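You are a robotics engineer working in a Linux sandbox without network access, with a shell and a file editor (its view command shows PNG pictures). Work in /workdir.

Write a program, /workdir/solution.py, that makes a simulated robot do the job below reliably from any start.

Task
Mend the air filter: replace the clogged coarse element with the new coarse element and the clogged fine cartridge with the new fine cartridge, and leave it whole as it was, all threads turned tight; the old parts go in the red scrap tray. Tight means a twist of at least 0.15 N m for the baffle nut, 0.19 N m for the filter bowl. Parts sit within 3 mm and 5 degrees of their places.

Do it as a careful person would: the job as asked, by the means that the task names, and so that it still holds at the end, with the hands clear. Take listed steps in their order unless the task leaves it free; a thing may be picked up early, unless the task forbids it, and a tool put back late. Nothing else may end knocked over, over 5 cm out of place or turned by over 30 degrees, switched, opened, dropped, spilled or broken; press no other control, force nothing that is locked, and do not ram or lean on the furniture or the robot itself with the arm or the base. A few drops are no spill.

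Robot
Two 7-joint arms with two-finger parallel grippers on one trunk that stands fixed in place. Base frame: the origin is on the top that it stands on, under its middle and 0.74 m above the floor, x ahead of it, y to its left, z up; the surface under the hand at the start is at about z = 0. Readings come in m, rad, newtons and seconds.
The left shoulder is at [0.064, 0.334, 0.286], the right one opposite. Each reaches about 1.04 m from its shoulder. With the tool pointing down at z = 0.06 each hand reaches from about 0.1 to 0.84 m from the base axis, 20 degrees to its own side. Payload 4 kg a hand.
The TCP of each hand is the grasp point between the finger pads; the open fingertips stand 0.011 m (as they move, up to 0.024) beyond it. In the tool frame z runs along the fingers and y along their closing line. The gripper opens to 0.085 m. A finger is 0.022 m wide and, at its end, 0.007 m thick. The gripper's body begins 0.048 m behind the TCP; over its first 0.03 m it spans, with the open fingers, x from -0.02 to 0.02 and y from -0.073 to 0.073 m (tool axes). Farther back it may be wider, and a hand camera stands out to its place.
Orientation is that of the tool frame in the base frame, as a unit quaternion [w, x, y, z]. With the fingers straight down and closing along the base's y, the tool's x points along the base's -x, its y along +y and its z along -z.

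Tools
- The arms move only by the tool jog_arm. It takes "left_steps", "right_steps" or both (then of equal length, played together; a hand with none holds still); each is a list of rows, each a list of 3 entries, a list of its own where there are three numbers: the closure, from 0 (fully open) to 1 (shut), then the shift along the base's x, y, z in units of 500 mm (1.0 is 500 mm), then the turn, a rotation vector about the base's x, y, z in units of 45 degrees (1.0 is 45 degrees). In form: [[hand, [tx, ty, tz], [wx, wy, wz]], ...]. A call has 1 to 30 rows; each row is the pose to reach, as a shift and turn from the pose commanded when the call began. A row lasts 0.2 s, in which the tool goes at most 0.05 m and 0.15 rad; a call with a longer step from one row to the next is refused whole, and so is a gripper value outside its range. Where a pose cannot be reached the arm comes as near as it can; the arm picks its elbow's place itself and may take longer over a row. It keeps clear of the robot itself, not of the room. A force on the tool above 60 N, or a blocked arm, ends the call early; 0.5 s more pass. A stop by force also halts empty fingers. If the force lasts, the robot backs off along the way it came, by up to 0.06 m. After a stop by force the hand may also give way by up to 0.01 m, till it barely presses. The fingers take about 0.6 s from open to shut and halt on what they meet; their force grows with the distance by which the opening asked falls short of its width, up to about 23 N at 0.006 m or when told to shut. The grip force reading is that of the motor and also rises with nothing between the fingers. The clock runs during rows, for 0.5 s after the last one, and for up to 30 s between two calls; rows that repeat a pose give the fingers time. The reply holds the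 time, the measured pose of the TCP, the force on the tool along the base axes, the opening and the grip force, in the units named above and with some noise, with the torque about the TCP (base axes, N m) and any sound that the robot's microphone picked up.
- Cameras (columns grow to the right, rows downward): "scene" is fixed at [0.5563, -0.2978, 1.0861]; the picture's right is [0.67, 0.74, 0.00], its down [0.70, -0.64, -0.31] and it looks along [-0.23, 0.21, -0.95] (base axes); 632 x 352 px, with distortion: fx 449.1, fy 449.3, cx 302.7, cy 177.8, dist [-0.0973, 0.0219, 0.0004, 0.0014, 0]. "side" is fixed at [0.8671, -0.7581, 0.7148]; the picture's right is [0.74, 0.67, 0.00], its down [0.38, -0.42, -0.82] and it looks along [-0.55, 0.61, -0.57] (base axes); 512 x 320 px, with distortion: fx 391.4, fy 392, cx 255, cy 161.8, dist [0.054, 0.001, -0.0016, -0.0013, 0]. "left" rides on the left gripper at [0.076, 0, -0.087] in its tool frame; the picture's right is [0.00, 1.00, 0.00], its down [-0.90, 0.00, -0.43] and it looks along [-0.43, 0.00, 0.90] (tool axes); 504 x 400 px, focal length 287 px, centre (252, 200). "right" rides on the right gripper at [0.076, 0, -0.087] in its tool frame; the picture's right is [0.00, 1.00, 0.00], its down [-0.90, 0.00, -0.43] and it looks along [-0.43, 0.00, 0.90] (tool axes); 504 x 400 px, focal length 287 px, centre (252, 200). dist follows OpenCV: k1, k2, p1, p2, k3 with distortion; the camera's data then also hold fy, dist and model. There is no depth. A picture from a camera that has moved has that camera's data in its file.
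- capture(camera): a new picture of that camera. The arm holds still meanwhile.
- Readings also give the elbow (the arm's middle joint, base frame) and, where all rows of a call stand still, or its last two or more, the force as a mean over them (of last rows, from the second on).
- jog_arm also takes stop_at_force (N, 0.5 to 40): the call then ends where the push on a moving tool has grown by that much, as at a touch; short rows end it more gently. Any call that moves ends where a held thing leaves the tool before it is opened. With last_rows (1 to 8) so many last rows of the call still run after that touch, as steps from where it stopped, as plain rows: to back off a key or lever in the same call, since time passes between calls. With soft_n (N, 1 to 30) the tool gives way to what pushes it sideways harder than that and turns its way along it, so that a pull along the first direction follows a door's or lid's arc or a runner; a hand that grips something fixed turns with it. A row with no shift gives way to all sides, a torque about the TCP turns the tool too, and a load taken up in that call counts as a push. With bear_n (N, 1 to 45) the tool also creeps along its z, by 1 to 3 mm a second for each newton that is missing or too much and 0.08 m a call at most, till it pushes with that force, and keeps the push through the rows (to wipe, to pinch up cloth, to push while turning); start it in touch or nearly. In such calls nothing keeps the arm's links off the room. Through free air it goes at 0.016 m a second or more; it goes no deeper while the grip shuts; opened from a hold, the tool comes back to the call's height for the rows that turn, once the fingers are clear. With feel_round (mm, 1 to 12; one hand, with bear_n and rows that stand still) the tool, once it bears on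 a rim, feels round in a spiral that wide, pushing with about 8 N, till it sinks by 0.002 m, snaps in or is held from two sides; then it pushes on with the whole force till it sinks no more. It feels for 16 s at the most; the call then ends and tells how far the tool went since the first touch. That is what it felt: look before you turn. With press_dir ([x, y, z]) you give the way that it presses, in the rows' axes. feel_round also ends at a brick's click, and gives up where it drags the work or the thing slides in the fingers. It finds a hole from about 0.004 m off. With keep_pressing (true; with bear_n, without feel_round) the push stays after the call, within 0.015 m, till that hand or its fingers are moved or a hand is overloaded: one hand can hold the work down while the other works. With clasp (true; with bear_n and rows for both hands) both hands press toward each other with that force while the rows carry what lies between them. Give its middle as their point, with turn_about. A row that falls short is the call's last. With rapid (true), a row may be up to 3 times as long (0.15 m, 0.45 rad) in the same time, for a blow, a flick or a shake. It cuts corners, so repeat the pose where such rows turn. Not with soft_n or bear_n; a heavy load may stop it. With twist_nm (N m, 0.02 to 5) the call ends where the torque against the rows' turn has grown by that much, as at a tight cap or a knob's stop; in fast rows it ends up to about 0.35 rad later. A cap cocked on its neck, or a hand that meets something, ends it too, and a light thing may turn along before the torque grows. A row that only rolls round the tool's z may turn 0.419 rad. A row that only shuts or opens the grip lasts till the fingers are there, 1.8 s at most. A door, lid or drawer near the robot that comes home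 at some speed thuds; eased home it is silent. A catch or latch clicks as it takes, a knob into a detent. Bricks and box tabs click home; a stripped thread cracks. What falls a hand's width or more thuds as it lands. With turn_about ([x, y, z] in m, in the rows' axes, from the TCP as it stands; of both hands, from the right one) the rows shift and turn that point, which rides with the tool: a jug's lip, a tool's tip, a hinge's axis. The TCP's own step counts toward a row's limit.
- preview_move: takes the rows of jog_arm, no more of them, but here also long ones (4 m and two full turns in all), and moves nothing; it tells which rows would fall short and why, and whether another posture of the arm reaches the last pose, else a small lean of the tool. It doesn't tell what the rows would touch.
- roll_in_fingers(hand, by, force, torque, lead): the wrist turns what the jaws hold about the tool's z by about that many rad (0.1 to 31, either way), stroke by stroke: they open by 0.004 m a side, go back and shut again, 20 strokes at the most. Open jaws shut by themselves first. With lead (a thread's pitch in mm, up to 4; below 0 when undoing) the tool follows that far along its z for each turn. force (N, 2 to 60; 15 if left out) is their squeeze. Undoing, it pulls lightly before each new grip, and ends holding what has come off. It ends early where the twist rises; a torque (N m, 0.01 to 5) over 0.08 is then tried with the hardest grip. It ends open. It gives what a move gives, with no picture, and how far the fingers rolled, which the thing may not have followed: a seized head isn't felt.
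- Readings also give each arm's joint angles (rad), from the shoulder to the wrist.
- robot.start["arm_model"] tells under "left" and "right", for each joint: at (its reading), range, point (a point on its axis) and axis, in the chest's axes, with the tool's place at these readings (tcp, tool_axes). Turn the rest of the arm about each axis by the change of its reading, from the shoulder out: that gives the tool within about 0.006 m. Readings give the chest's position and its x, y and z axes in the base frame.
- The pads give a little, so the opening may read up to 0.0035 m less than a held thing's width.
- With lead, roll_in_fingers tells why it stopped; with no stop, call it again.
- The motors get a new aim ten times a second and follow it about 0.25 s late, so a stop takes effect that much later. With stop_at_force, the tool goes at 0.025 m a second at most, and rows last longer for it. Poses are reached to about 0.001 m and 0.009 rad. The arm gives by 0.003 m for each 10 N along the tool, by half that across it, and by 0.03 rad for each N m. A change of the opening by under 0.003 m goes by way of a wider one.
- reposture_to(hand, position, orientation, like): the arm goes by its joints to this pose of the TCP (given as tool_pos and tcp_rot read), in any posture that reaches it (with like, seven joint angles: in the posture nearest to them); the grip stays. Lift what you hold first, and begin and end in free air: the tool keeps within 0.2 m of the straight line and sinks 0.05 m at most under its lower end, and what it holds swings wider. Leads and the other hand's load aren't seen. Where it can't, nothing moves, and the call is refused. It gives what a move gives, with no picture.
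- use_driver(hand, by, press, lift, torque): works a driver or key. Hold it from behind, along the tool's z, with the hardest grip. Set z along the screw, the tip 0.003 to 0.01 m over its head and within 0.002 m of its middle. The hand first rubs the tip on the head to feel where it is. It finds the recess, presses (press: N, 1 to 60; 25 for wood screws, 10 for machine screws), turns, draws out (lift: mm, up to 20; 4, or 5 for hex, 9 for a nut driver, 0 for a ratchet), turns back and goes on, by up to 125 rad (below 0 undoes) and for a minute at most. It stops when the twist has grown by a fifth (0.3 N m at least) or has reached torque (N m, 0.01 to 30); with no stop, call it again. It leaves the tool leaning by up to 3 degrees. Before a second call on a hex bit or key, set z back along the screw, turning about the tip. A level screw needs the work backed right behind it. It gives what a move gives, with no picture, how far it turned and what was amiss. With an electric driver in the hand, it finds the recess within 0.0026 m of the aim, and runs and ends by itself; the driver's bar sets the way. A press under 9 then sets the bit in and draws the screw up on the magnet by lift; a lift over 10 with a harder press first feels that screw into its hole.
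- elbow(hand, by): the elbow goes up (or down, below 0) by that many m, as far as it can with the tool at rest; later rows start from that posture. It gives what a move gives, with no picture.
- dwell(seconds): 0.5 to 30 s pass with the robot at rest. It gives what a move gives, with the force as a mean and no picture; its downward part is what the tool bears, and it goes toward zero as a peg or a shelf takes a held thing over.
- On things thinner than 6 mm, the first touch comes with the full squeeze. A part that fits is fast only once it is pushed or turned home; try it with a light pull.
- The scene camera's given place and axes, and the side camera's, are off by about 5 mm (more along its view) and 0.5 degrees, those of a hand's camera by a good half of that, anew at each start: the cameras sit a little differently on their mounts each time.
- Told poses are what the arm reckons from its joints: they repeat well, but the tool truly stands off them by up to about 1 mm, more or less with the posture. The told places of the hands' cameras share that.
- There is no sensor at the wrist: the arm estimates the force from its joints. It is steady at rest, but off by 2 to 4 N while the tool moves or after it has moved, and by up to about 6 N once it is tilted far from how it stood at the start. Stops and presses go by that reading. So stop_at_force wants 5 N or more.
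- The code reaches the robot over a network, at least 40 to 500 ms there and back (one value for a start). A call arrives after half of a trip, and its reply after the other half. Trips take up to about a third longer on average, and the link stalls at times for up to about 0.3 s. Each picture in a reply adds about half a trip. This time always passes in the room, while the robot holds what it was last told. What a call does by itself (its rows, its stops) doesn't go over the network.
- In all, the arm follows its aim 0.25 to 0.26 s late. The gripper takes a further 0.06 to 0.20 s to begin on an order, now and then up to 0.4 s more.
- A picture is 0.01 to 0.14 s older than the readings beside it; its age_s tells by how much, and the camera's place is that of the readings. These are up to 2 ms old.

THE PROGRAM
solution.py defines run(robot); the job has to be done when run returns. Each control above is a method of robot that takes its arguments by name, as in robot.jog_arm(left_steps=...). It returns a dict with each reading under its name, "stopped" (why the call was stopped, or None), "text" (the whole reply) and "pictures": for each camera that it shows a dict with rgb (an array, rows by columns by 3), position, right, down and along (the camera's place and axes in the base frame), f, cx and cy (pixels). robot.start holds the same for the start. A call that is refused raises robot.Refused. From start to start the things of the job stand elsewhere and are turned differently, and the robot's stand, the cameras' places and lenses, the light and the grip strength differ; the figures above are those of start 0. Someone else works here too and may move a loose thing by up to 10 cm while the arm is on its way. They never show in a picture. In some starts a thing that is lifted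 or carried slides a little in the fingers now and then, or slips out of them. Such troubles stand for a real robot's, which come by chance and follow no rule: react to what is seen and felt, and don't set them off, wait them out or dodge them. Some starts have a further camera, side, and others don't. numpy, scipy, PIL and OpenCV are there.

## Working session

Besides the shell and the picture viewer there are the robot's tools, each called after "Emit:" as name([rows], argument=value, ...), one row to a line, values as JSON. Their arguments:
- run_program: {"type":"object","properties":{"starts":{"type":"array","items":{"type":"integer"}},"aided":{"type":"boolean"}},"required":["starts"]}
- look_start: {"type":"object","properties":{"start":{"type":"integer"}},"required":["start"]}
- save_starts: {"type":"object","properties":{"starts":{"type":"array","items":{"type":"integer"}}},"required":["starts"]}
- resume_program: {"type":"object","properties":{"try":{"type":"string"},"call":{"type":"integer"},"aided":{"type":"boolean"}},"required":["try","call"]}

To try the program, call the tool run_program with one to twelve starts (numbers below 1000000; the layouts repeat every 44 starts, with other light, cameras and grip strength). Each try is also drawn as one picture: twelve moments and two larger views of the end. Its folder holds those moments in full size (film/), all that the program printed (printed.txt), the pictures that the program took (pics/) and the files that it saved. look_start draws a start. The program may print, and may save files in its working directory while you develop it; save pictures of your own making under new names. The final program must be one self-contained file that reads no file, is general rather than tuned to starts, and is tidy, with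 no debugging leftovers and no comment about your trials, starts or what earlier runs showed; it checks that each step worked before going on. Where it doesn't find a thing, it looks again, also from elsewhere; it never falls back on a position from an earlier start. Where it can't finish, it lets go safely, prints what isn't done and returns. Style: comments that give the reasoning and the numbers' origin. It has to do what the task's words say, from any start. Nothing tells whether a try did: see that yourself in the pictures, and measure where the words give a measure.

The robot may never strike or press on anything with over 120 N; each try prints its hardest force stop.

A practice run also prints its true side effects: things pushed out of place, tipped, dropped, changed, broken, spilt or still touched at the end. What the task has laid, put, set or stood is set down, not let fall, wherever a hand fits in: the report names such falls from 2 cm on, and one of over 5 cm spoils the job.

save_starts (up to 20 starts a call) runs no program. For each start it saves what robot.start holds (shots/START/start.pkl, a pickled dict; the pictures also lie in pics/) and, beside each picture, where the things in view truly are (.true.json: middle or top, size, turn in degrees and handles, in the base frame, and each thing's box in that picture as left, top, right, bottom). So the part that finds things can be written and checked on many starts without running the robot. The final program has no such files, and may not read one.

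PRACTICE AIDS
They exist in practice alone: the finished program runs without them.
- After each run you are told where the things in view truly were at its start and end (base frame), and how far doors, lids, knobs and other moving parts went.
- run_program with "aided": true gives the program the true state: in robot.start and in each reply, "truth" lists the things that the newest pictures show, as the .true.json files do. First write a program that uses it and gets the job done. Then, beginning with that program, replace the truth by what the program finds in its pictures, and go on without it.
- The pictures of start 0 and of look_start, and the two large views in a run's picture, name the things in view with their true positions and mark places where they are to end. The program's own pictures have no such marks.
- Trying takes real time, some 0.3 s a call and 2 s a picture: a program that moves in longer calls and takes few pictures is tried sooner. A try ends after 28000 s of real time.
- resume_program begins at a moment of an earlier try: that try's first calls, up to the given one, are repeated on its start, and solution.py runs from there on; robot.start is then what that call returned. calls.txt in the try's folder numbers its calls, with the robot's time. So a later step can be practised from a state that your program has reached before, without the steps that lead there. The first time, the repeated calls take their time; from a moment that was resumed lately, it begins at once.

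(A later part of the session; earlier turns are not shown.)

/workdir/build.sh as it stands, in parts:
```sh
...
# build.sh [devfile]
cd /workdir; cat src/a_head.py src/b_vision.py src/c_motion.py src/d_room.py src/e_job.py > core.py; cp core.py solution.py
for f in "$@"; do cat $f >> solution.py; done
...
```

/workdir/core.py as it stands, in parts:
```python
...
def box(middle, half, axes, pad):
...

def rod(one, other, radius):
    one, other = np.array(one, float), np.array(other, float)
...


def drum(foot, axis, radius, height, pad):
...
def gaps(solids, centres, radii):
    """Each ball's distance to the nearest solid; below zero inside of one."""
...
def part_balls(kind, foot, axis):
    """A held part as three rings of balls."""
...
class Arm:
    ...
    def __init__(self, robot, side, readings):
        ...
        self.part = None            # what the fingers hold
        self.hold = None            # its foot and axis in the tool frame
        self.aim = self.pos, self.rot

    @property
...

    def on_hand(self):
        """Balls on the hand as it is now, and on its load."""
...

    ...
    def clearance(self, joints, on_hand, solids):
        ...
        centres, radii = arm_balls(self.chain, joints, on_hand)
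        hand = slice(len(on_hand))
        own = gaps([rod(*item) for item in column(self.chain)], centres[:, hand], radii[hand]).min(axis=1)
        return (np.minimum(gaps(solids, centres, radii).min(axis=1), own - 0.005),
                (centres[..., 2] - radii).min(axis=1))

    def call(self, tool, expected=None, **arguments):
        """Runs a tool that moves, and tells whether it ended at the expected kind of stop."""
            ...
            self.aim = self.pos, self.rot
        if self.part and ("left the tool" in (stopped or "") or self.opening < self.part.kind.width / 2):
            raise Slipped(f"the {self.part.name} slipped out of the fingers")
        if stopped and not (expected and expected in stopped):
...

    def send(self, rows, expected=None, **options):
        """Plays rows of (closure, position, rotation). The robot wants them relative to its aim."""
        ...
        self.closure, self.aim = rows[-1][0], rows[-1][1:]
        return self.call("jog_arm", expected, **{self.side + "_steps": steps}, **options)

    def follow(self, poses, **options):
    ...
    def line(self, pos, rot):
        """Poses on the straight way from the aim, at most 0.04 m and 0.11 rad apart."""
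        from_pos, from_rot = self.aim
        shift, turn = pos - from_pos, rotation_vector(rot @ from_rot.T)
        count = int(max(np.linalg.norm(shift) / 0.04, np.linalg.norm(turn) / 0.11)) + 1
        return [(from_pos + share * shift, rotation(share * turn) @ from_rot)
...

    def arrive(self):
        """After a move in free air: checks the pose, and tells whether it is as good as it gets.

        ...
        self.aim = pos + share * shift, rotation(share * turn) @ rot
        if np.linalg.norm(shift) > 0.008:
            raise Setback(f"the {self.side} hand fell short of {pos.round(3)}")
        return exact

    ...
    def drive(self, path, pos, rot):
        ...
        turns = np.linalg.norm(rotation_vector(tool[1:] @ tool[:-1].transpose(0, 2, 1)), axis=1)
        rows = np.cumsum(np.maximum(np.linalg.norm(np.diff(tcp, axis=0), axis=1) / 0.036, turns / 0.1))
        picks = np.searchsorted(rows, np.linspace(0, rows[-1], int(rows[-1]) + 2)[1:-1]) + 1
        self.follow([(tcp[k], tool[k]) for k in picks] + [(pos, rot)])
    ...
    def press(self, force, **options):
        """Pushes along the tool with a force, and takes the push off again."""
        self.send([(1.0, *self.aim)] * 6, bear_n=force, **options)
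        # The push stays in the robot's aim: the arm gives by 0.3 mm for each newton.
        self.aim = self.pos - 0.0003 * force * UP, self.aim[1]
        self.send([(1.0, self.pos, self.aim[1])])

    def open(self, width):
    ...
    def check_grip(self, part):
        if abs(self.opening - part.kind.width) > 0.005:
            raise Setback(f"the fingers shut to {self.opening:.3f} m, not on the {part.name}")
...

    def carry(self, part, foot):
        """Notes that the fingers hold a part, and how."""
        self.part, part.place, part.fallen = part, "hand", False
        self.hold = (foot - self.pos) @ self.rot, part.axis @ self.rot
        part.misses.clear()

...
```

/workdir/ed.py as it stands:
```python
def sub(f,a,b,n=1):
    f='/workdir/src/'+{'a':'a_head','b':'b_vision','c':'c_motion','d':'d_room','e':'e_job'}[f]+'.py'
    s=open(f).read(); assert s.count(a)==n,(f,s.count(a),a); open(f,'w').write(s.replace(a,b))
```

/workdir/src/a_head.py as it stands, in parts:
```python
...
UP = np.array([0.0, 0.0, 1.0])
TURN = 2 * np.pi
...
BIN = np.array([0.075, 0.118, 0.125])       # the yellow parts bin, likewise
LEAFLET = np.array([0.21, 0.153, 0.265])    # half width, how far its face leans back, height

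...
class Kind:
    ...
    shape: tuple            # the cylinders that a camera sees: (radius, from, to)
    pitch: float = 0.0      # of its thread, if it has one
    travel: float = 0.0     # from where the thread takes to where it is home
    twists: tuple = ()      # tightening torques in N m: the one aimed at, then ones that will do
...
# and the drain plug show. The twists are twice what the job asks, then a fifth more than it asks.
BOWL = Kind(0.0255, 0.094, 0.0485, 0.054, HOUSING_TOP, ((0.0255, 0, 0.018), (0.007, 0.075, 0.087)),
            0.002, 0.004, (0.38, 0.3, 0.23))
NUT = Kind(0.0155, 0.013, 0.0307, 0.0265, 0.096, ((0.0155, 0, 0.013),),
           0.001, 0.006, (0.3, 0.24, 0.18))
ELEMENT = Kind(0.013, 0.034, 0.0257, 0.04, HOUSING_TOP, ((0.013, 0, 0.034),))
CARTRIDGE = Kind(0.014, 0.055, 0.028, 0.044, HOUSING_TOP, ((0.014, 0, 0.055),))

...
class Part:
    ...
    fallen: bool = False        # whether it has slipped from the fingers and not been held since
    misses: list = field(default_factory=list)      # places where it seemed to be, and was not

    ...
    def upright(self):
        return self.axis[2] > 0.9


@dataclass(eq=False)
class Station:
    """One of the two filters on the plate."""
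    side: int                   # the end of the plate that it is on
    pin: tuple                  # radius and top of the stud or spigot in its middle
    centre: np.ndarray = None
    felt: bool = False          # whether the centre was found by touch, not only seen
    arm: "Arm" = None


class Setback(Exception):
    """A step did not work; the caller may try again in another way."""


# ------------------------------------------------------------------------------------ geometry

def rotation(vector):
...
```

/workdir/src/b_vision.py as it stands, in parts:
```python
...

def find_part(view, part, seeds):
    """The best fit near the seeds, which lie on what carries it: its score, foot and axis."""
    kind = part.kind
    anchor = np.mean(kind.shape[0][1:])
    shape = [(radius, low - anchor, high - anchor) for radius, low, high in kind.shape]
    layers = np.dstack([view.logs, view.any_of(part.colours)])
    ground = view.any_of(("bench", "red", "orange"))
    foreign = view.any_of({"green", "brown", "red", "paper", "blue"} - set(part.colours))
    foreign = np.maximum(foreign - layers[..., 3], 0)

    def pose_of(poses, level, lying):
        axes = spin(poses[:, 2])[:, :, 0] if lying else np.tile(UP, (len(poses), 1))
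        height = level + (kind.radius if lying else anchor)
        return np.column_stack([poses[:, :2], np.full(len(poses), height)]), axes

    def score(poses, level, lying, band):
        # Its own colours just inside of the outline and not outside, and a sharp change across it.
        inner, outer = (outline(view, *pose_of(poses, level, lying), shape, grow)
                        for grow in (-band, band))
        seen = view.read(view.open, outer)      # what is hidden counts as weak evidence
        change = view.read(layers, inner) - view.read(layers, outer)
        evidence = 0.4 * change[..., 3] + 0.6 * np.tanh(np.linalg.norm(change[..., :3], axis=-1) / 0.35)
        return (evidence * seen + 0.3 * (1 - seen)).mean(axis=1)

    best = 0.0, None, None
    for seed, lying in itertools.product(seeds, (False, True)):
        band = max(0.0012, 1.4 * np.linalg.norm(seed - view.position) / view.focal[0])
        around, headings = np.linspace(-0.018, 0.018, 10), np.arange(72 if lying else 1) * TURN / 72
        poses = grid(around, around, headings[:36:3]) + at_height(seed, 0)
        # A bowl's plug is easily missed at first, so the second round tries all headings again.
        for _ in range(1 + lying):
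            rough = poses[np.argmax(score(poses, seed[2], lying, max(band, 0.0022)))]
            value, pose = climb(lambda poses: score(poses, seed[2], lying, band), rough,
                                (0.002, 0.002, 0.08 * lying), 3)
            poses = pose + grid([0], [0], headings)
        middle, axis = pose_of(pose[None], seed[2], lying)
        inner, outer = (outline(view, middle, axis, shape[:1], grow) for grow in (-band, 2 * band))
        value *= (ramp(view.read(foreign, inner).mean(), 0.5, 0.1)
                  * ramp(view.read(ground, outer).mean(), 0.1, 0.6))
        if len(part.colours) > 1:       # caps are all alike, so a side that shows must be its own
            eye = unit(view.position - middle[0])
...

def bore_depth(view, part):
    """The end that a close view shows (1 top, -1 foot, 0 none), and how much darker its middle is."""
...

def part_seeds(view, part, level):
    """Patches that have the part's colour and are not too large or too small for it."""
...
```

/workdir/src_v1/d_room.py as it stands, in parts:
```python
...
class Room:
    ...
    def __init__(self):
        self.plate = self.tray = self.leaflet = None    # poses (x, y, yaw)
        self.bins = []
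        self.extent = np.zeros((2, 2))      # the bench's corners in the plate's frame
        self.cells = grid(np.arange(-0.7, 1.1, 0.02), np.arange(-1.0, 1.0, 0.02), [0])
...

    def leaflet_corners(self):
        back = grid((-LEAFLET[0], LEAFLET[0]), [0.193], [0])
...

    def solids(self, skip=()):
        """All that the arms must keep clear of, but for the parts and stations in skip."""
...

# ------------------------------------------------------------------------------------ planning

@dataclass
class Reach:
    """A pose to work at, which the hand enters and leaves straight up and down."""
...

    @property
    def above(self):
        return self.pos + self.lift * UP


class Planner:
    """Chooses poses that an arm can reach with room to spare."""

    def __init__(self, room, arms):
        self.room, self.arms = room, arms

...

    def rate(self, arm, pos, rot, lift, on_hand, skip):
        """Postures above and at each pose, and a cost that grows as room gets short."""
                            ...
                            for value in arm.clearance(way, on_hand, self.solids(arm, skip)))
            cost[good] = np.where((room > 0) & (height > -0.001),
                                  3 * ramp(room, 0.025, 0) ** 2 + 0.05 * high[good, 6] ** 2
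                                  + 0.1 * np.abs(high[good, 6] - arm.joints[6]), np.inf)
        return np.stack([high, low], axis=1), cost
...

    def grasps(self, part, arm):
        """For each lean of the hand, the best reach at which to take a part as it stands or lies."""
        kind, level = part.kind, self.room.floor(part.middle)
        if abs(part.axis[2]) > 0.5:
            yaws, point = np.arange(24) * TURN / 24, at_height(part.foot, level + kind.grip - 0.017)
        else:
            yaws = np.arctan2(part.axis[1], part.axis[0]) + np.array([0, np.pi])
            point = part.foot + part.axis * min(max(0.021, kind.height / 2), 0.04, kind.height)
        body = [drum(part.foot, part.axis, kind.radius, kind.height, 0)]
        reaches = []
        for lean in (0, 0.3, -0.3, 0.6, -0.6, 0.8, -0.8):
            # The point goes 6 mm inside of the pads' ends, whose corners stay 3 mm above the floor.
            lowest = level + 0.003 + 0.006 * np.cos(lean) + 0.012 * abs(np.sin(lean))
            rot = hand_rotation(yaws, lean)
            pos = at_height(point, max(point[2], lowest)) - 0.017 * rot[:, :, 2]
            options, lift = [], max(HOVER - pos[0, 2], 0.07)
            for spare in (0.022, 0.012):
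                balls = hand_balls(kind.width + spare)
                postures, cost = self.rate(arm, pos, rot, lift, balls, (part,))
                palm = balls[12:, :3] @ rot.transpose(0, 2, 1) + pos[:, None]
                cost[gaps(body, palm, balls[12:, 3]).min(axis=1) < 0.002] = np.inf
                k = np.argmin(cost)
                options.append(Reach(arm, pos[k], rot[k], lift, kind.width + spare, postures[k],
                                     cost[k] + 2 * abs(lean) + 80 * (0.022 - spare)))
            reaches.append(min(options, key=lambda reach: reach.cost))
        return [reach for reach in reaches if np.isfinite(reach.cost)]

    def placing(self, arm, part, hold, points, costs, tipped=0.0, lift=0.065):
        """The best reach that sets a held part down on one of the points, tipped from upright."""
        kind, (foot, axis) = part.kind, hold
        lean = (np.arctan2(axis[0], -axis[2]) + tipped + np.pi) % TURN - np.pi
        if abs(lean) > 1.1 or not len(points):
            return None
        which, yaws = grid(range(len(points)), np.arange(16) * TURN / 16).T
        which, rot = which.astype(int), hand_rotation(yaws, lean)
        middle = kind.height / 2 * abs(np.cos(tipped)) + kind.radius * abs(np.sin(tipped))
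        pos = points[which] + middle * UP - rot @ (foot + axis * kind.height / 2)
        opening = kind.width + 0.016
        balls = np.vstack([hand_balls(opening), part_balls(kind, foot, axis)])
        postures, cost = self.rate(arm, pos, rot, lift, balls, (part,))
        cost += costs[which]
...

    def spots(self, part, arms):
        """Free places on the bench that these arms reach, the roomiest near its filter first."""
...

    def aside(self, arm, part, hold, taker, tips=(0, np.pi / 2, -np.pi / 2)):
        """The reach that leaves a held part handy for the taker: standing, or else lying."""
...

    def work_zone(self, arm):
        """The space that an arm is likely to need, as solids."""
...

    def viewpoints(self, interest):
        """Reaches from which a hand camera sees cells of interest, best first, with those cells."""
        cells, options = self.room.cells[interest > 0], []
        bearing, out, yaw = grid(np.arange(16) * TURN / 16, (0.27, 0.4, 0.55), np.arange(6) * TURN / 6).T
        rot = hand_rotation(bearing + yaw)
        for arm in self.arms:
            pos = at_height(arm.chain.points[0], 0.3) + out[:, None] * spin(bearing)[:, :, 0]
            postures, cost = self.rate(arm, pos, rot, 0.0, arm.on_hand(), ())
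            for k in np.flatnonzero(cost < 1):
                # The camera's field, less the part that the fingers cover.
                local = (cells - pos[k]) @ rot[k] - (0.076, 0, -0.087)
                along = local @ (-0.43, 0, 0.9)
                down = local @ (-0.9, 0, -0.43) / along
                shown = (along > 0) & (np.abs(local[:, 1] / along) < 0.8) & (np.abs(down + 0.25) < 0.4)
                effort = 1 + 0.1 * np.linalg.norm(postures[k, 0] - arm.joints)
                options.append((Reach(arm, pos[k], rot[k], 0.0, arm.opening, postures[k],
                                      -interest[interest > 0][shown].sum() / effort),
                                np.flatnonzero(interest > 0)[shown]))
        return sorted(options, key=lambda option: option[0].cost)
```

```bash
cd /workdir && python3 - <<'EOF'
from ed import sub
# ---------------- head
sub('a','''    pitch: float = 0.0      # of its thread, if it has one
''','''    reversible: bool        # whether its ends are alike
    pitch: float = 0.0      # of its thread, if it has one
''')
sub('a','''(0.007, 0.075, 0.087)),
            0.002,''','''(0.007, 0.075, 0.087)),
            False, 0.002,''')
sub('a','''           0.001, 0.006,''','''           True, 0.001, 0.006,''')
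sub('a','((0.013, 0, 0.034),))','((0.013, 0, 0.034),), True)')
sub('a','((0.014, 0, 0.055),))','((0.014, 0, 0.055),), False)')
sub('a','''    misses: list''','''    sure: bool = True           # whether it is known which of its ends is the foot
    misses: list''')
sub('a','''        return self.axis[2] > 0.9
''','''        return self.axis[2] > 0.9

    @property
    def lying(self):
        return abs(self.axis[2]) < 0.5

    def span(self, rot):
        """The opening at which the fingers of a hand so turned hold it: end to end, or across."""
        return self.kind.height if abs(self.axis @ rot[:, 1]) > 0.7 else self.kind.width

    def hold(self, pos, rot):
        """Its foot and axis in the tool frame, once the pads have centred it and lined it up."""
        middle, axis = (self.middle - pos) @ rot * (1, 0, 1), self.axis @ rot
        axis = unit(axis * ((0, 1, 0) if abs(axis[1]) > 0.7 else (1, 0, 1)))
        return middle - axis * self.kind.height / 2, axis

    def turn_over(self):
        self.foot, self.axis = self.foot + self.axis * self.kind.height, -self.axis
''')
sub('a','''LEAFLET = np.array''','''CAMERA = np.array([0.076, 0, -0.087])       # a hand camera's place in the tool frame
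LEAFLET = np.array''')

# ---------------- vision
s=open('src/b_vision.py').read()
a=s.index('def find_part('); b=s.index('def bore_depth(')
s=s[:a]+'''def find_part(view, part, seeds):
    """Yields the best standing and lying fit (score, foot, axis) at each seed on what carries it."""
    kind = part.kind
    anchor = np.mean(kind.shape[0][1:])
    shape = [(radius, low - anchor, high - anchor) for radius, low, high in kind.shape]
    layers = np.dstack([view.logs, view.any_of(part.colours)])
    ground = view.any_of(("bench", "red", "orange"))
    foreign = view.any_of({"green", "brown", "red", "paper", "blue"} - set(part.colours))
    foreign = np.maximum(foreign - layers[..., 3], 0)

    def pose_of(poses, level, lying):
        axes = spin(poses[:, 2])[:, :, 0] if lying else np.tile(UP, (len(poses), 1))
        height = level + (kind.radius if lying else anchor)
        return np.column_stack([poses[:, :2], np.full(len(poses), height)]), axes

    def score(poses, level, lying, band):
        # Its own colours just inside of the outline and not outside, and a sharp change across it.
        inner, outer = (outline(view, *pose_of(poses, level, lying), shape, grow)
                        for grow in (-band, band))
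        change = view.read(layers, inner) - view.read(layers, outer)
        evidence = 0.4 * change[..., 3] + 0.6 * np.tanh(np.linalg.norm(change[..., :3], axis=-1) / 0.35)
        seen = view.read(view.open, outer)
        return (evidence * seen + 0.3 * (1 - seen)).mean(axis=1)    # hidden is weak evidence

    def likeness(middle, axis, band):
        # It must have no other thing's colour, and be on something that a part can rest on.
        inner, outer = (outline(view, middle[None], axis[None], shape[:1], grow)
                        for grow in (-band, 2 * band))
        value = (ramp(view.read(foreign, inner).mean(), 0.5, 0.1)
                 * ramp(view.read(ground, outer).mean(), 0.1, 0.6))
        if kind is CARTRIDGE:       # their caps are all alike, so a side that shows has to fit
            eye = unit(view.position - middle)
            side = (middle + np.linspace(-0.015, 0.015, 9)[:, None] * axis
                    + kind.radius * unit(eye - (eye @ axis) * axis))
            value *= max(ramp(view.share(part.colours[0], side), 0, 0.25),
                         ramp(abs(eye @ axis), 0.95, 0.98))
        return value

    for seed, lying in itertools.product(seeds, (False, True)):
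        band = max(0.0012, 1.4 * np.linalg.norm(seed - view.position) / view.focal[0])
        around, headings = np.linspace(-0.018, 0.018, 10), np.arange(72 if lying else 1) * TURN / 72
        poses = grid(around, around, headings[:36:3]) + at_height(seed, 0)
        # A bowl's plug is easily missed at first, so a second round tries all headings again.
        for _ in range(1 + lying):
            rough = poses[np.argmax(score(poses, seed[2], lying, max(band, 0.0022)))]
            value, pose = climb(lambda poses: score(poses, seed[2], lying, band), rough,
                                (0.002, 0.002, 0.08 * lying), 3)
            poses = pose + grid([0], [0], headings)
        (middle,), (axis,) = pose_of(pose[None], seed[2], lying)
        yield value * likeness(middle, axis, band), middle - anchor * axis, axis


'''+s[b:]
a=s.index('def bore_depth('); b=s.index('def part_seeds(')
s=s[:a]+'''def find_foot(view, part):
    """1 if a cartridge's bore is at its supposed foot, -1 if not, 0 if neither end shows well."""
    facing = part.axis @ unit(view.position - part.middle)
    end = part.middle + np.sign(facing) * part.axis * part.kind.height / 2
    ring = spin(np.arange(16) * TURN / 16)[:, :, 0] @ frame_along(part.axis).T
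    middle, rim = (end + np.vstack([radius * ring for radius in radii])
                   for radii in ((0.001, 0.003), (0.0085, 0.0105)))
    if (abs(facing) < 0.4 or np.linalg.norm(view.position - end) > 0.36
            or view.read(view.open, rim).mean() < 0.9):
        return 0
    # The bore is darker than the cap by 0.5 to 1.4 in logarithms; a closed cap varies by 0.2.
    bore = np.median(view.read(view.light, rim)) - np.median(view.read(view.light, middle)) > 0.35
    return 1 if bore == (facing < 0) else -1


'''+s[b:]
open('src/b_vision.py','w').write(s)

# ---------------- motion
sub('c','''        self.hold = None            # its foot and axis in the tool frame
''','''        self.hold = None            # its foot and axis in the tool frame
        self.span = 0.0             # the opening at which they took it
''')
sub('c','''    def on_hand(self):''','''    @property
    def stride(self):
        """The length of a row. A load goes slowly, so that it would not roll far if it fell."""
        return 0.02 if self.part else 0.038

    @property
    def lost_load(self):
        return self.part is not None and self.opening < 0.6 * self.span

    def on_hand(self):''')
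sub('c','''        hand = slice(len(on_hand))
''','''        hand = slice(len(on_hand))
        # The arm picks its elbow's place itself, so the elbow needs more room than its size.
        radii[hand.stop:] += 0.005 * (7 - np.abs(np.arange(-6, 8)))
''')
sub('c','''        if self.part and ("left the tool" in (stopped or "") or self.opening < self.part.kind.width / 2):
''','''        if self.lost_load or (self.part and "left the tool" in (stopped or "")):
''')
sub('c','''        return self.call("jog_arm", expected, **{self.side + "_steps": steps}, **options)
''','''        stopped = self.call("jog_arm", expected, **{self.side + "_steps": steps}, **options)
        if np.linalg.norm(self.pos - self.aim[0]) > 0.008 and "bear_n" not in options:
            self.aim = self.pos, self.rot
            raise Setback(f"the {self.side} hand fell short of {rows[-1][1].round(3)}")
        return stopped
''')
sub('c','''        """Poses on the straight way from the aim, at most 0.04 m and 0.11 rad apart."""''','''        """Poses on the straight way from the aim, at most a stride and 0.11 rad apart."""''')
sub('c','np.linalg.norm(shift) / 0.04,','np.linalg.norm(shift) / self.stride,')
sub('c','''checks the pose, and tells whether it is as good as it gets.''','''tells whether the pose is as good as it gets.''')
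sub('c','''        if np.linalg.norm(shift) > 0.008:
            raise Setback(f"the {self.side} hand fell short of {pos.round(3)}")
        return exact''','''        return exact''')
sub('c','''        rows = np.cumsum(np.maximum(np.linalg.norm(np.diff(tcp, axis=0), axis=1) / 0.036, turns / 0.1))
''','''        shifts = np.linalg.norm(np.diff(tcp, axis=0), axis=1)
        rows = np.cumsum(np.maximum(shifts / self.stride, turns / 0.1))
''')
sub('c','''        self.send([(1.0, *self.aim)] * 6, bear_n=force, **options)
        # The push stays in the robot's aim: the arm gives by 0.3 mm for each newton.
        self.aim = self.pos - 0.0003 * force * UP, self.aim[1]
        self.send([(1.0, self.pos, self.aim[1])])
''','''        if not self.send([(1.0, *self.aim)] * 6, "sank and bears", bear_n=force, **options):
            # The push stays in the robot's aim: the arm gives by 0.3 mm for each newton.
            self.aim = self.pos - 0.0003 * force * UP, self.aim[1]
            self.send([(1.0, self.pos, self.aim[1])])
''')
sub('c','abs(self.opening - part.kind.width) > 0.005','abs(self.opening - part.span(self.rot)) > 0.005')
sub('c','''    def carry(self, part, foot):
        """Notes that the fingers hold a part, and how."""
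        self.part, part.place, part.fallen = part, "hand", False
        self.hold = (foot - self.pos) @ self.rot, part.axis @ self.rot
''','''    def carry(self, part):
        """Notes that the fingers hold a part, and how."""
        self.part, part.place, part.fallen = part, "hand", False
        self.hold, self.span = part.hold(self.pos, self.rot), self.opening
''')

# ---------------- room
sub('d','''        self.plate = self.tray = self.leaflet = None    # poses (x, y, yaw)
        self.bins = []
''','''        self.plate = self.tray = self.leaflet = self.bin = None     # poses (x, y, yaw)
        self.bin_score = 0.2                # how well the bin has been seen
''')
sub('d','''    def leaflet_corners(self):''','''    def landing(self, kind, foot, axis):
        """The foot and axis with which a part comes to rest, if it is let go at this pose."""
        middle, stands = foot + axis * kind.height / 2, abs(axis[2]) > 0.5
        sense = 1 if kind.reversible else np.sign(axis[2])
        axis = sense * UP if stands else unit(at_height(axis, 0))
        height = self.floor(middle) + (kind.height / 2 if stands else kind.radius)
        return at_height(middle, height) - axis * kind.height / 2, axis

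    def leaflet_corners(self):''')
s=open('src/d_room.py').read()
a=s.index('    def solids(self, skip=()):'); b=s.index('# ------------------------------------------------------------------------------------ planning')
s=s[:a]+'''    def filter_body(self):
        return [block(self.plate, (0, 0, 0), PLATE, 0.002),
                block(self.plate, (0, 0, 0), (0.088, 0.035, HOUSING_TOP), 0.003),   # housings
                block(self.plate, (0, 0, 0), (0.085, 0.05, 0.03), 0.002),           # their clamps
                block(self.plate, (0, 0, 0.035), (0.11, 0.009, 0.009), 0.003)]      # their ports

    def solids(self, skip=()):
        """All that the arms must keep clear of, but for the parts and stations in skip."""
        solids = [rod(*item) for item in MAST]
        if self.plate is None:      # nothing is known yet, so all that is low counts as taken
            return solids + [box(np.zeros(3), (2, 2, 0.28), np.eye(3), 0)]
        # The bench stands in a corner: walls run behind the leaflet and beyond the fine filter's end.
        solids += [block(self.plate, (self.extent[1, 0] + 0.5, 0, 0), (0.5, 3, 3), 0),
                   block(self.plate, (0, self.extent[1, 1] + 0.51, 0), (3, 0.5, 3), 0)]
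        solids += self.filter_body()
        if self.leaflet is not None:    # its face, its back and the hollow between them
            solids += [block(self.leaflet, LEAFLET * (0, 0.5, 0.5), (LEAFLET[0], 0.002, 0.153), 0.012,
                             -np.pi / 6),
                       block(self.leaflet, (0, 0.172, 0.13), (LEAFLET[0], 0.02, 0.133), 0.012),
                       block(self.leaflet, (0, 0.12, 0), (LEAFLET[0], 0.06, 0.09), 0.012)]
        for x, y in ((-1, 0), (1, 0), (0, -1), (0, 1)) if self.tray is not None else ():
            solids.append(block(self.tray, (TRAY - 0.003) * (x, y, 0),
                                np.where((x, y, 0), 0.003, TRAY), 0.004))
        if self.bin is not None:        # a poor fit may be off by 0.07 m, a good one by 0.015 m
            solids.append(block(self.bin, (0, 0, 0), BIN,
                                np.interp(self.bin_score, (0.45, 0.65), (0.07, 0.015))))
        for station in (self.coarse, self.fine):
            if station not in skip:
                solids.append(drum(station.centre, UP, 0.022, 0.071, 0.002))        # the neck
                solids.append(drum(station.centre, UP, *station.pin, 0.002))
        solids += [drum(part.foot, part.axis, part.kind.radius, part.kind.height, 0.003)
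                   for part in self.parts
                   if part.place in ("filter", "bench", "tray") and part not in skip
                   and not (part.place == "filter" and part.station in skip)]
        return solids


'''+s[b:]
a=s.index('    def grasps(self, part, arm):'); b=s.index('    def spots(self, part, arms):')
s=s[:a]+'''    def grasps(self, part, arm):
        """The best reach for each way of holding a part as it stands or lies."""
        kind, level = part.kind, self.room.floor(part.middle)
        leans = (0, 0.3, -0.3, 0.6, -0.6, 0.8, -0.8, 1.0)
        heading = np.arctan2(part.axis[1], part.axis[0])
        # Each way is a lean, the yaws that will do, and the points on the part that will do.
        if part.lying:
            point = part.foot + part.axis * min(kind.height / 2, 0.04)
            ways = [(lean, [heading + yaw], [point]) for lean in leans for yaw in (0, np.pi)]
            if kind.height < FULL_OPENING - 0.02:   # end to end, if it has rolled against something
                points = part.middle + np.outer((0, 0.005, -0.005), np.cross(UP, part.axis))
                ways += [(lean, heading + np.array([-1, 1]) * np.pi / 2, points) for lean in leans]
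        else:
            point = at_height(part.foot, level + kind.grip - 0.017)
            ways = [(lean, np.arange(24) * TURN / 24, [point]) for lean in leans]
        body = [drum(part.foot, part.axis, kind.radius, kind.height, 0)]
        # The solids are padded. Where the part itself is, there must be room for a finger as well.
        balls = part_balls(kind, part.foot, part.axis)
        slack = np.clip(0.003 - gaps(self.solids(arm, (part,)), balls[:, :3], balls[:, 3]).min(),
                        0, 0.016)
        reaches = []
        for lean, yaws, points in ways:
            # The point goes 6 mm inside of the pads' ends, whose corners stay 3 mm above the floor.
            lowest = level + 0.003 + 0.006 * np.cos(lean) + 0.012 * abs(np.sin(lean))
            rot = hand_rotation(np.repeat(yaws, len(points)), lean)
            pos = np.tile(np.maximum(points, (-9, -9, lowest)), (len(yaws), 1)) - 0.017 * rot[:, :, 2]
            options, lift, span = [], max(HOVER - pos[0, 2], 0.07), part.span(rot[0])
            for spare in (0.022, 0.012):
                balls = hand_balls(span + spare)
                postures, cost = self.rate(arm, pos, rot, lift, balls, (part,), slack)
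                palm = balls[12:, :3] @ rot.transpose(0, 2, 1) + pos[:, None]
                cost[gaps(body, palm, balls[12:, 3]).min(axis=1) < 0.002] = np.inf
                k = np.argmin(cost)
                options.append(Reach(arm, pos[k], rot[k], lift, span + spare, postures[k], cost[k]
                                     + 2 * abs(lean) + 80 * (0.022 - spare) + (span != kind.width)))
                if cost[k] < 1:
                    break
            reaches.append(min(options, key=lambda reach: reach.cost))
        return [reach for reach in reaches if np.isfinite(reach.cost)]

    def placings(self, arm, part, hold, points, costs, tips, lift=0.065):
        """Reaches that set a held part down on the points, tipped so far from upright; best first."""
        kind, (foot, axis), reaches = part.kind, hold, []
        end_on = abs(axis[1]) > 0.7
        opening = (kind.height if end_on else kind.width) + 0.016
        balls = np.vstack([hand_balls(opening), part_balls(kind, foot, axis)])
        for tipped in tips if len(points) else ():
            lean = (np.arctan2(axis[0], -axis[2]) + tipped + np.pi) % TURN - np.pi
            if end_on:      # it stays level however the hand leans
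                lean = 0.0 if tipped == LYING[0] else np.inf
            if abs(lean) > 1.3:
                continue
            which, yaws = grid(range(len(points)), np.arange(16) * TURN / 16).T
            which, rot = which.astype(int), hand_rotation(yaws, lean)
            middle = foot + axis * kind.height / 2
            height = kind.height / 2 * abs(np.cos(tipped)) + kind.radius * abs(np.sin(tipped))
            # The fingertips may touch down first, if that leaves the part only a few mm to fall.
            tips_below = (balls[:12, 3] - (balls[:12, :3] - middle) @ rot[0, 2]).max()
            pos = points[which] + np.clip(tips_below, height, height + 0.009) * UP - rot @ middle
            postures, cost = self.rate(arm, pos, rot, lift, balls, (part,))
            reaches += [Reach(arm, pos[k], rot[k], lift, opening, postures[k], cost[k] + costs[which[k]])
                        for k in np.flatnonzero(np.isfinite(cost))]
        return sorted(reaches, key=lambda reach: reach.cost)

    def in_tray(self, arm, part, hold):
        """The reach that puts a held part in the tray: standing, else a little aslant, else lying."""
        offsets = grid(np.linspace(-0.057, 0.057, 7), np.linspace(-0.036, 0.036, 5), [TRAY_FLOOR])
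        points = placed(self.room.tray, offsets)[0]
        costs = 3 * np.linalg.norm(points - part.station.centre, axis=1)
        for tips in ((0, np.pi), (0.16, -0.16), LYING):
            for reach in self.placings(arm, part, hold, points, costs, tips, 0.055):
                return reach
        return None

'''+s[b:]
a=s.index('    def aside(self, arm, part, hold'); b=s.index('    def work_zone(self, arm):')
s=s[:a]+'''    def standing(self, arm, part, hold, spots):
        return self.placings(arm, part, hold, *spots, (0, np.pi) if part.kind.reversible else (0,))

    def aside(self, arm, part, hold, taker):
        """The reach that leaves a held part handy for the taker.

        It is stood up if the hold allows that, or else laid so that the next grasp will.
        """
        spots = self.handy_spots(part, arm, taker)
        for reach in self.standing(arm, part, hold, spots):
            return reach
        options = self.placings(arm, part, hold, *spots, LYING)
        for reach in options[:24:2]:
            foot, axis = self.room.landing(part.kind, reach.pos + reach.rot @ hold[0], reach.rot @ hold[1])
            laid = replace(part, foot=foot, axis=axis)
            if any(self.standing(arm, part, laid.hold(grasp.pos, grasp.rot), spots)
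                   for grasp in self.grasps(laid, arm) if grasp.cost < 4):
                return reach
        return next(iter(options), None)

    def any_grasps(self, part, taker):
        """Either arm's grasps, the best first, each with the hold that it gives."""
        grasps = sorted((reach for arm in self.arms for reach in self.grasps(part, arm)),
                        key=lambda reach: reach.cost + 1.5 * (reach.arm is not taker))
        return [(reach, part.hold(reach.pos, reach.rot)) for reach in grasps]

    def shifting(self, part, taker):
        """A grasp after which a part can be left handier for the taker; standing, if possible."""
        grasps = self.any_grasps(part, taker)
        spots = {arm: self.handy_spots(part, arm, taker) for arm in {reach.arm for reach, _ in grasps}}
        # A part that is hemmed in is better moved first than grasped aslant with no room to spare.
        for reach, hold in grasps:
            if reach.cost < grasps[0][0].cost + 4 and self.standing(reach.arm, part, hold, spots[reach.arm]):
                return reach
        for reach, hold in grasps:
            if self.placings(reach.arm, part, hold, *spots[reach.arm], LYING + (0,)):
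                return reach
        raise Setback(f"no hand can get at the {part.name}")

    def for_fitting(self, part, taker):
        """A grasp, and whether it is the last: one that holds the part upright and centred."""
        reach = part.upright and self.from_above(part, taker, part.foot)
        return (reach, True) if reach and reach.cost < 4 else (self.shifting(part, taker), False)

    def for_scrapping(self, part, taker):
        """A grasp, and whether it is the last: one with which the part can go in the tray."""
        for reach, hold in self.any_grasps(part, taker)[:8]:
            if self.in_tray(reach.arm, part, hold):
                return reach, True
        return self.shifting(part, taker), False

'''+s[b:]
a=s.index('    def viewpoints(self, interest):')
s=s[:a]+'''    def viewpoints(self, interest):
        """Reaches from which a hand camera sees most of the cells of interest, the best first."""
        cells, reaches = self.room.cells[interest > 0], []
        bearing, out, yaw = grid(np.arange(16) * TURN / 16, (0.27, 0.4, 0.55), np.arange(6) * TURN / 6).T
        rot = hand_rotation(bearing + yaw)
        for arm in self.arms:
            pos = at_height(arm.chain.points[0], 0.3) + out[:, None] * spin(bearing)[:, :, 0]
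            postures, cost = self.rate(arm, pos, rot, 0.0, arm.on_hand(), ())
            effort = 1 + 0.1 * np.linalg.norm(postures[:, 0] - arm.joints, axis=1)
            gain = in_field(pos, rot, cells) @ interest[interest > 0] / effort
            reaches += [Reach(arm, pos[k], rot[k], 0.0, arm.opening, postures[k], -gain[k])
                        for k in np.flatnonzero(cost < 1)]
        return sorted(reaches, key=lambda reach: reach.cost)

    def close_views(self, part):
        """Reaches from which a hand camera has a clear view of a part, the best first."""
        bearing, out, yaw, height, lean = grid(np.arange(8) * TURN / 8, (0.04, 0.12, 0.2),
                                               np.arange(8) * TURN / 8, (0.16, 0.25), (0, 0.5, -0.5)).T
        rot = hand_rotation(yaw, lean)
        pos = at_height(part.middle, 0) + out[:, None] * spin(bearing)[:, :, 0] + np.outer(height, UP)
        sight = pos + rot @ CAMERA - part.middle
        effort = 10 * np.linalg.norm(sight, axis=1) + np.abs(lean)
        if not part.sure:
            effort += 4 * ramp(np.abs(unit(sight) @ part.axis), 0.6, 0.4)
        useful = np.flatnonzero(in_field(pos, rot, part.middle[None])[:, 0])
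        rays = part.middle + np.linspace(0.15, 1, 18)[:, None, None] * sight[useful]
        reaches = []
        for arm in self.arms:
            solids = self.solids(arm, (part,)) + [rod(*item) for item in column(arm.chain)]
            postures, cost = self.rate(arm, pos[useful], rot[useful], 0.0, arm.on_hand(), ())
            cost += (effort[useful] + 2 * np.linalg.norm(pos[useful] - arm.pos, axis=1)
                     + 4 * ramp(gaps(solids, rays, 0).min(axis=0), 0.015, -0.005))
            reaches += [Reach(arm, pos[useful[k]], rot[useful[k]], 0.0, arm.opening, postures[k], cost[k])
                        for k in np.flatnonzero(np.isfinite(cost))]
        return sorted(reaches, key=lambda reach: reach.cost)
'''
s=s.replace('''class Planner:''','''def in_field(pos, rot, points):
    """For each pose of a hand, which points are in its camera's picture, clear of the fingers."""
    local = (points - pos[:, None]) @ rot - CAMERA
    along, down = local @ (-0.43, 0, 0.9), local @ (-0.9, 0, -0.43)
    return (np.abs(local[..., 1]) < 0.7 * along) & (np.abs(down + 0.25 * along) < 0.3 * along)


class Planner:''')
s=s.replace('''    def rate(self, arm, pos, rot, lift, on_hand, skip):''','''    def rate(self, arm, pos, rot, lift, on_hand, skip, slack=0.0):''')
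s=s.replace('''            cost[good] = np.where((room > 0) & (height > -0.001),
                                  3 * ramp(room, 0.025, 0) ** 2 + 0.05 * high[good, 6] ** 2
''','''            cost[good] = np.where((room > -slack) & (height > -0.001),
                                  3 * np.maximum(1 - room / 0.025, 0) ** 2 + 0.05 * high[good, 6] ** 2
''')
s=s.replace('''@dataclass
class Reach:''','''LYING = (np.pi / 2, -np.pi / 2)     # how far a part is tipped when it lies


@dataclass
class Reach:''')
open('src/d_room.py','w').write(s)
sub('c','''def rod(one, other, radius):''','''def block(pose, middle, half, pad, tip=0.0):
    """A box that is given in the frame of a thing on the bench."""
    return box(placed(pose, middle)[0, 0], half, spin(pose[2]) @ rotation([tip, 0, 0]), pad)


def rod(one, other, radius):''')
EOF
```

```text
(no output)
```

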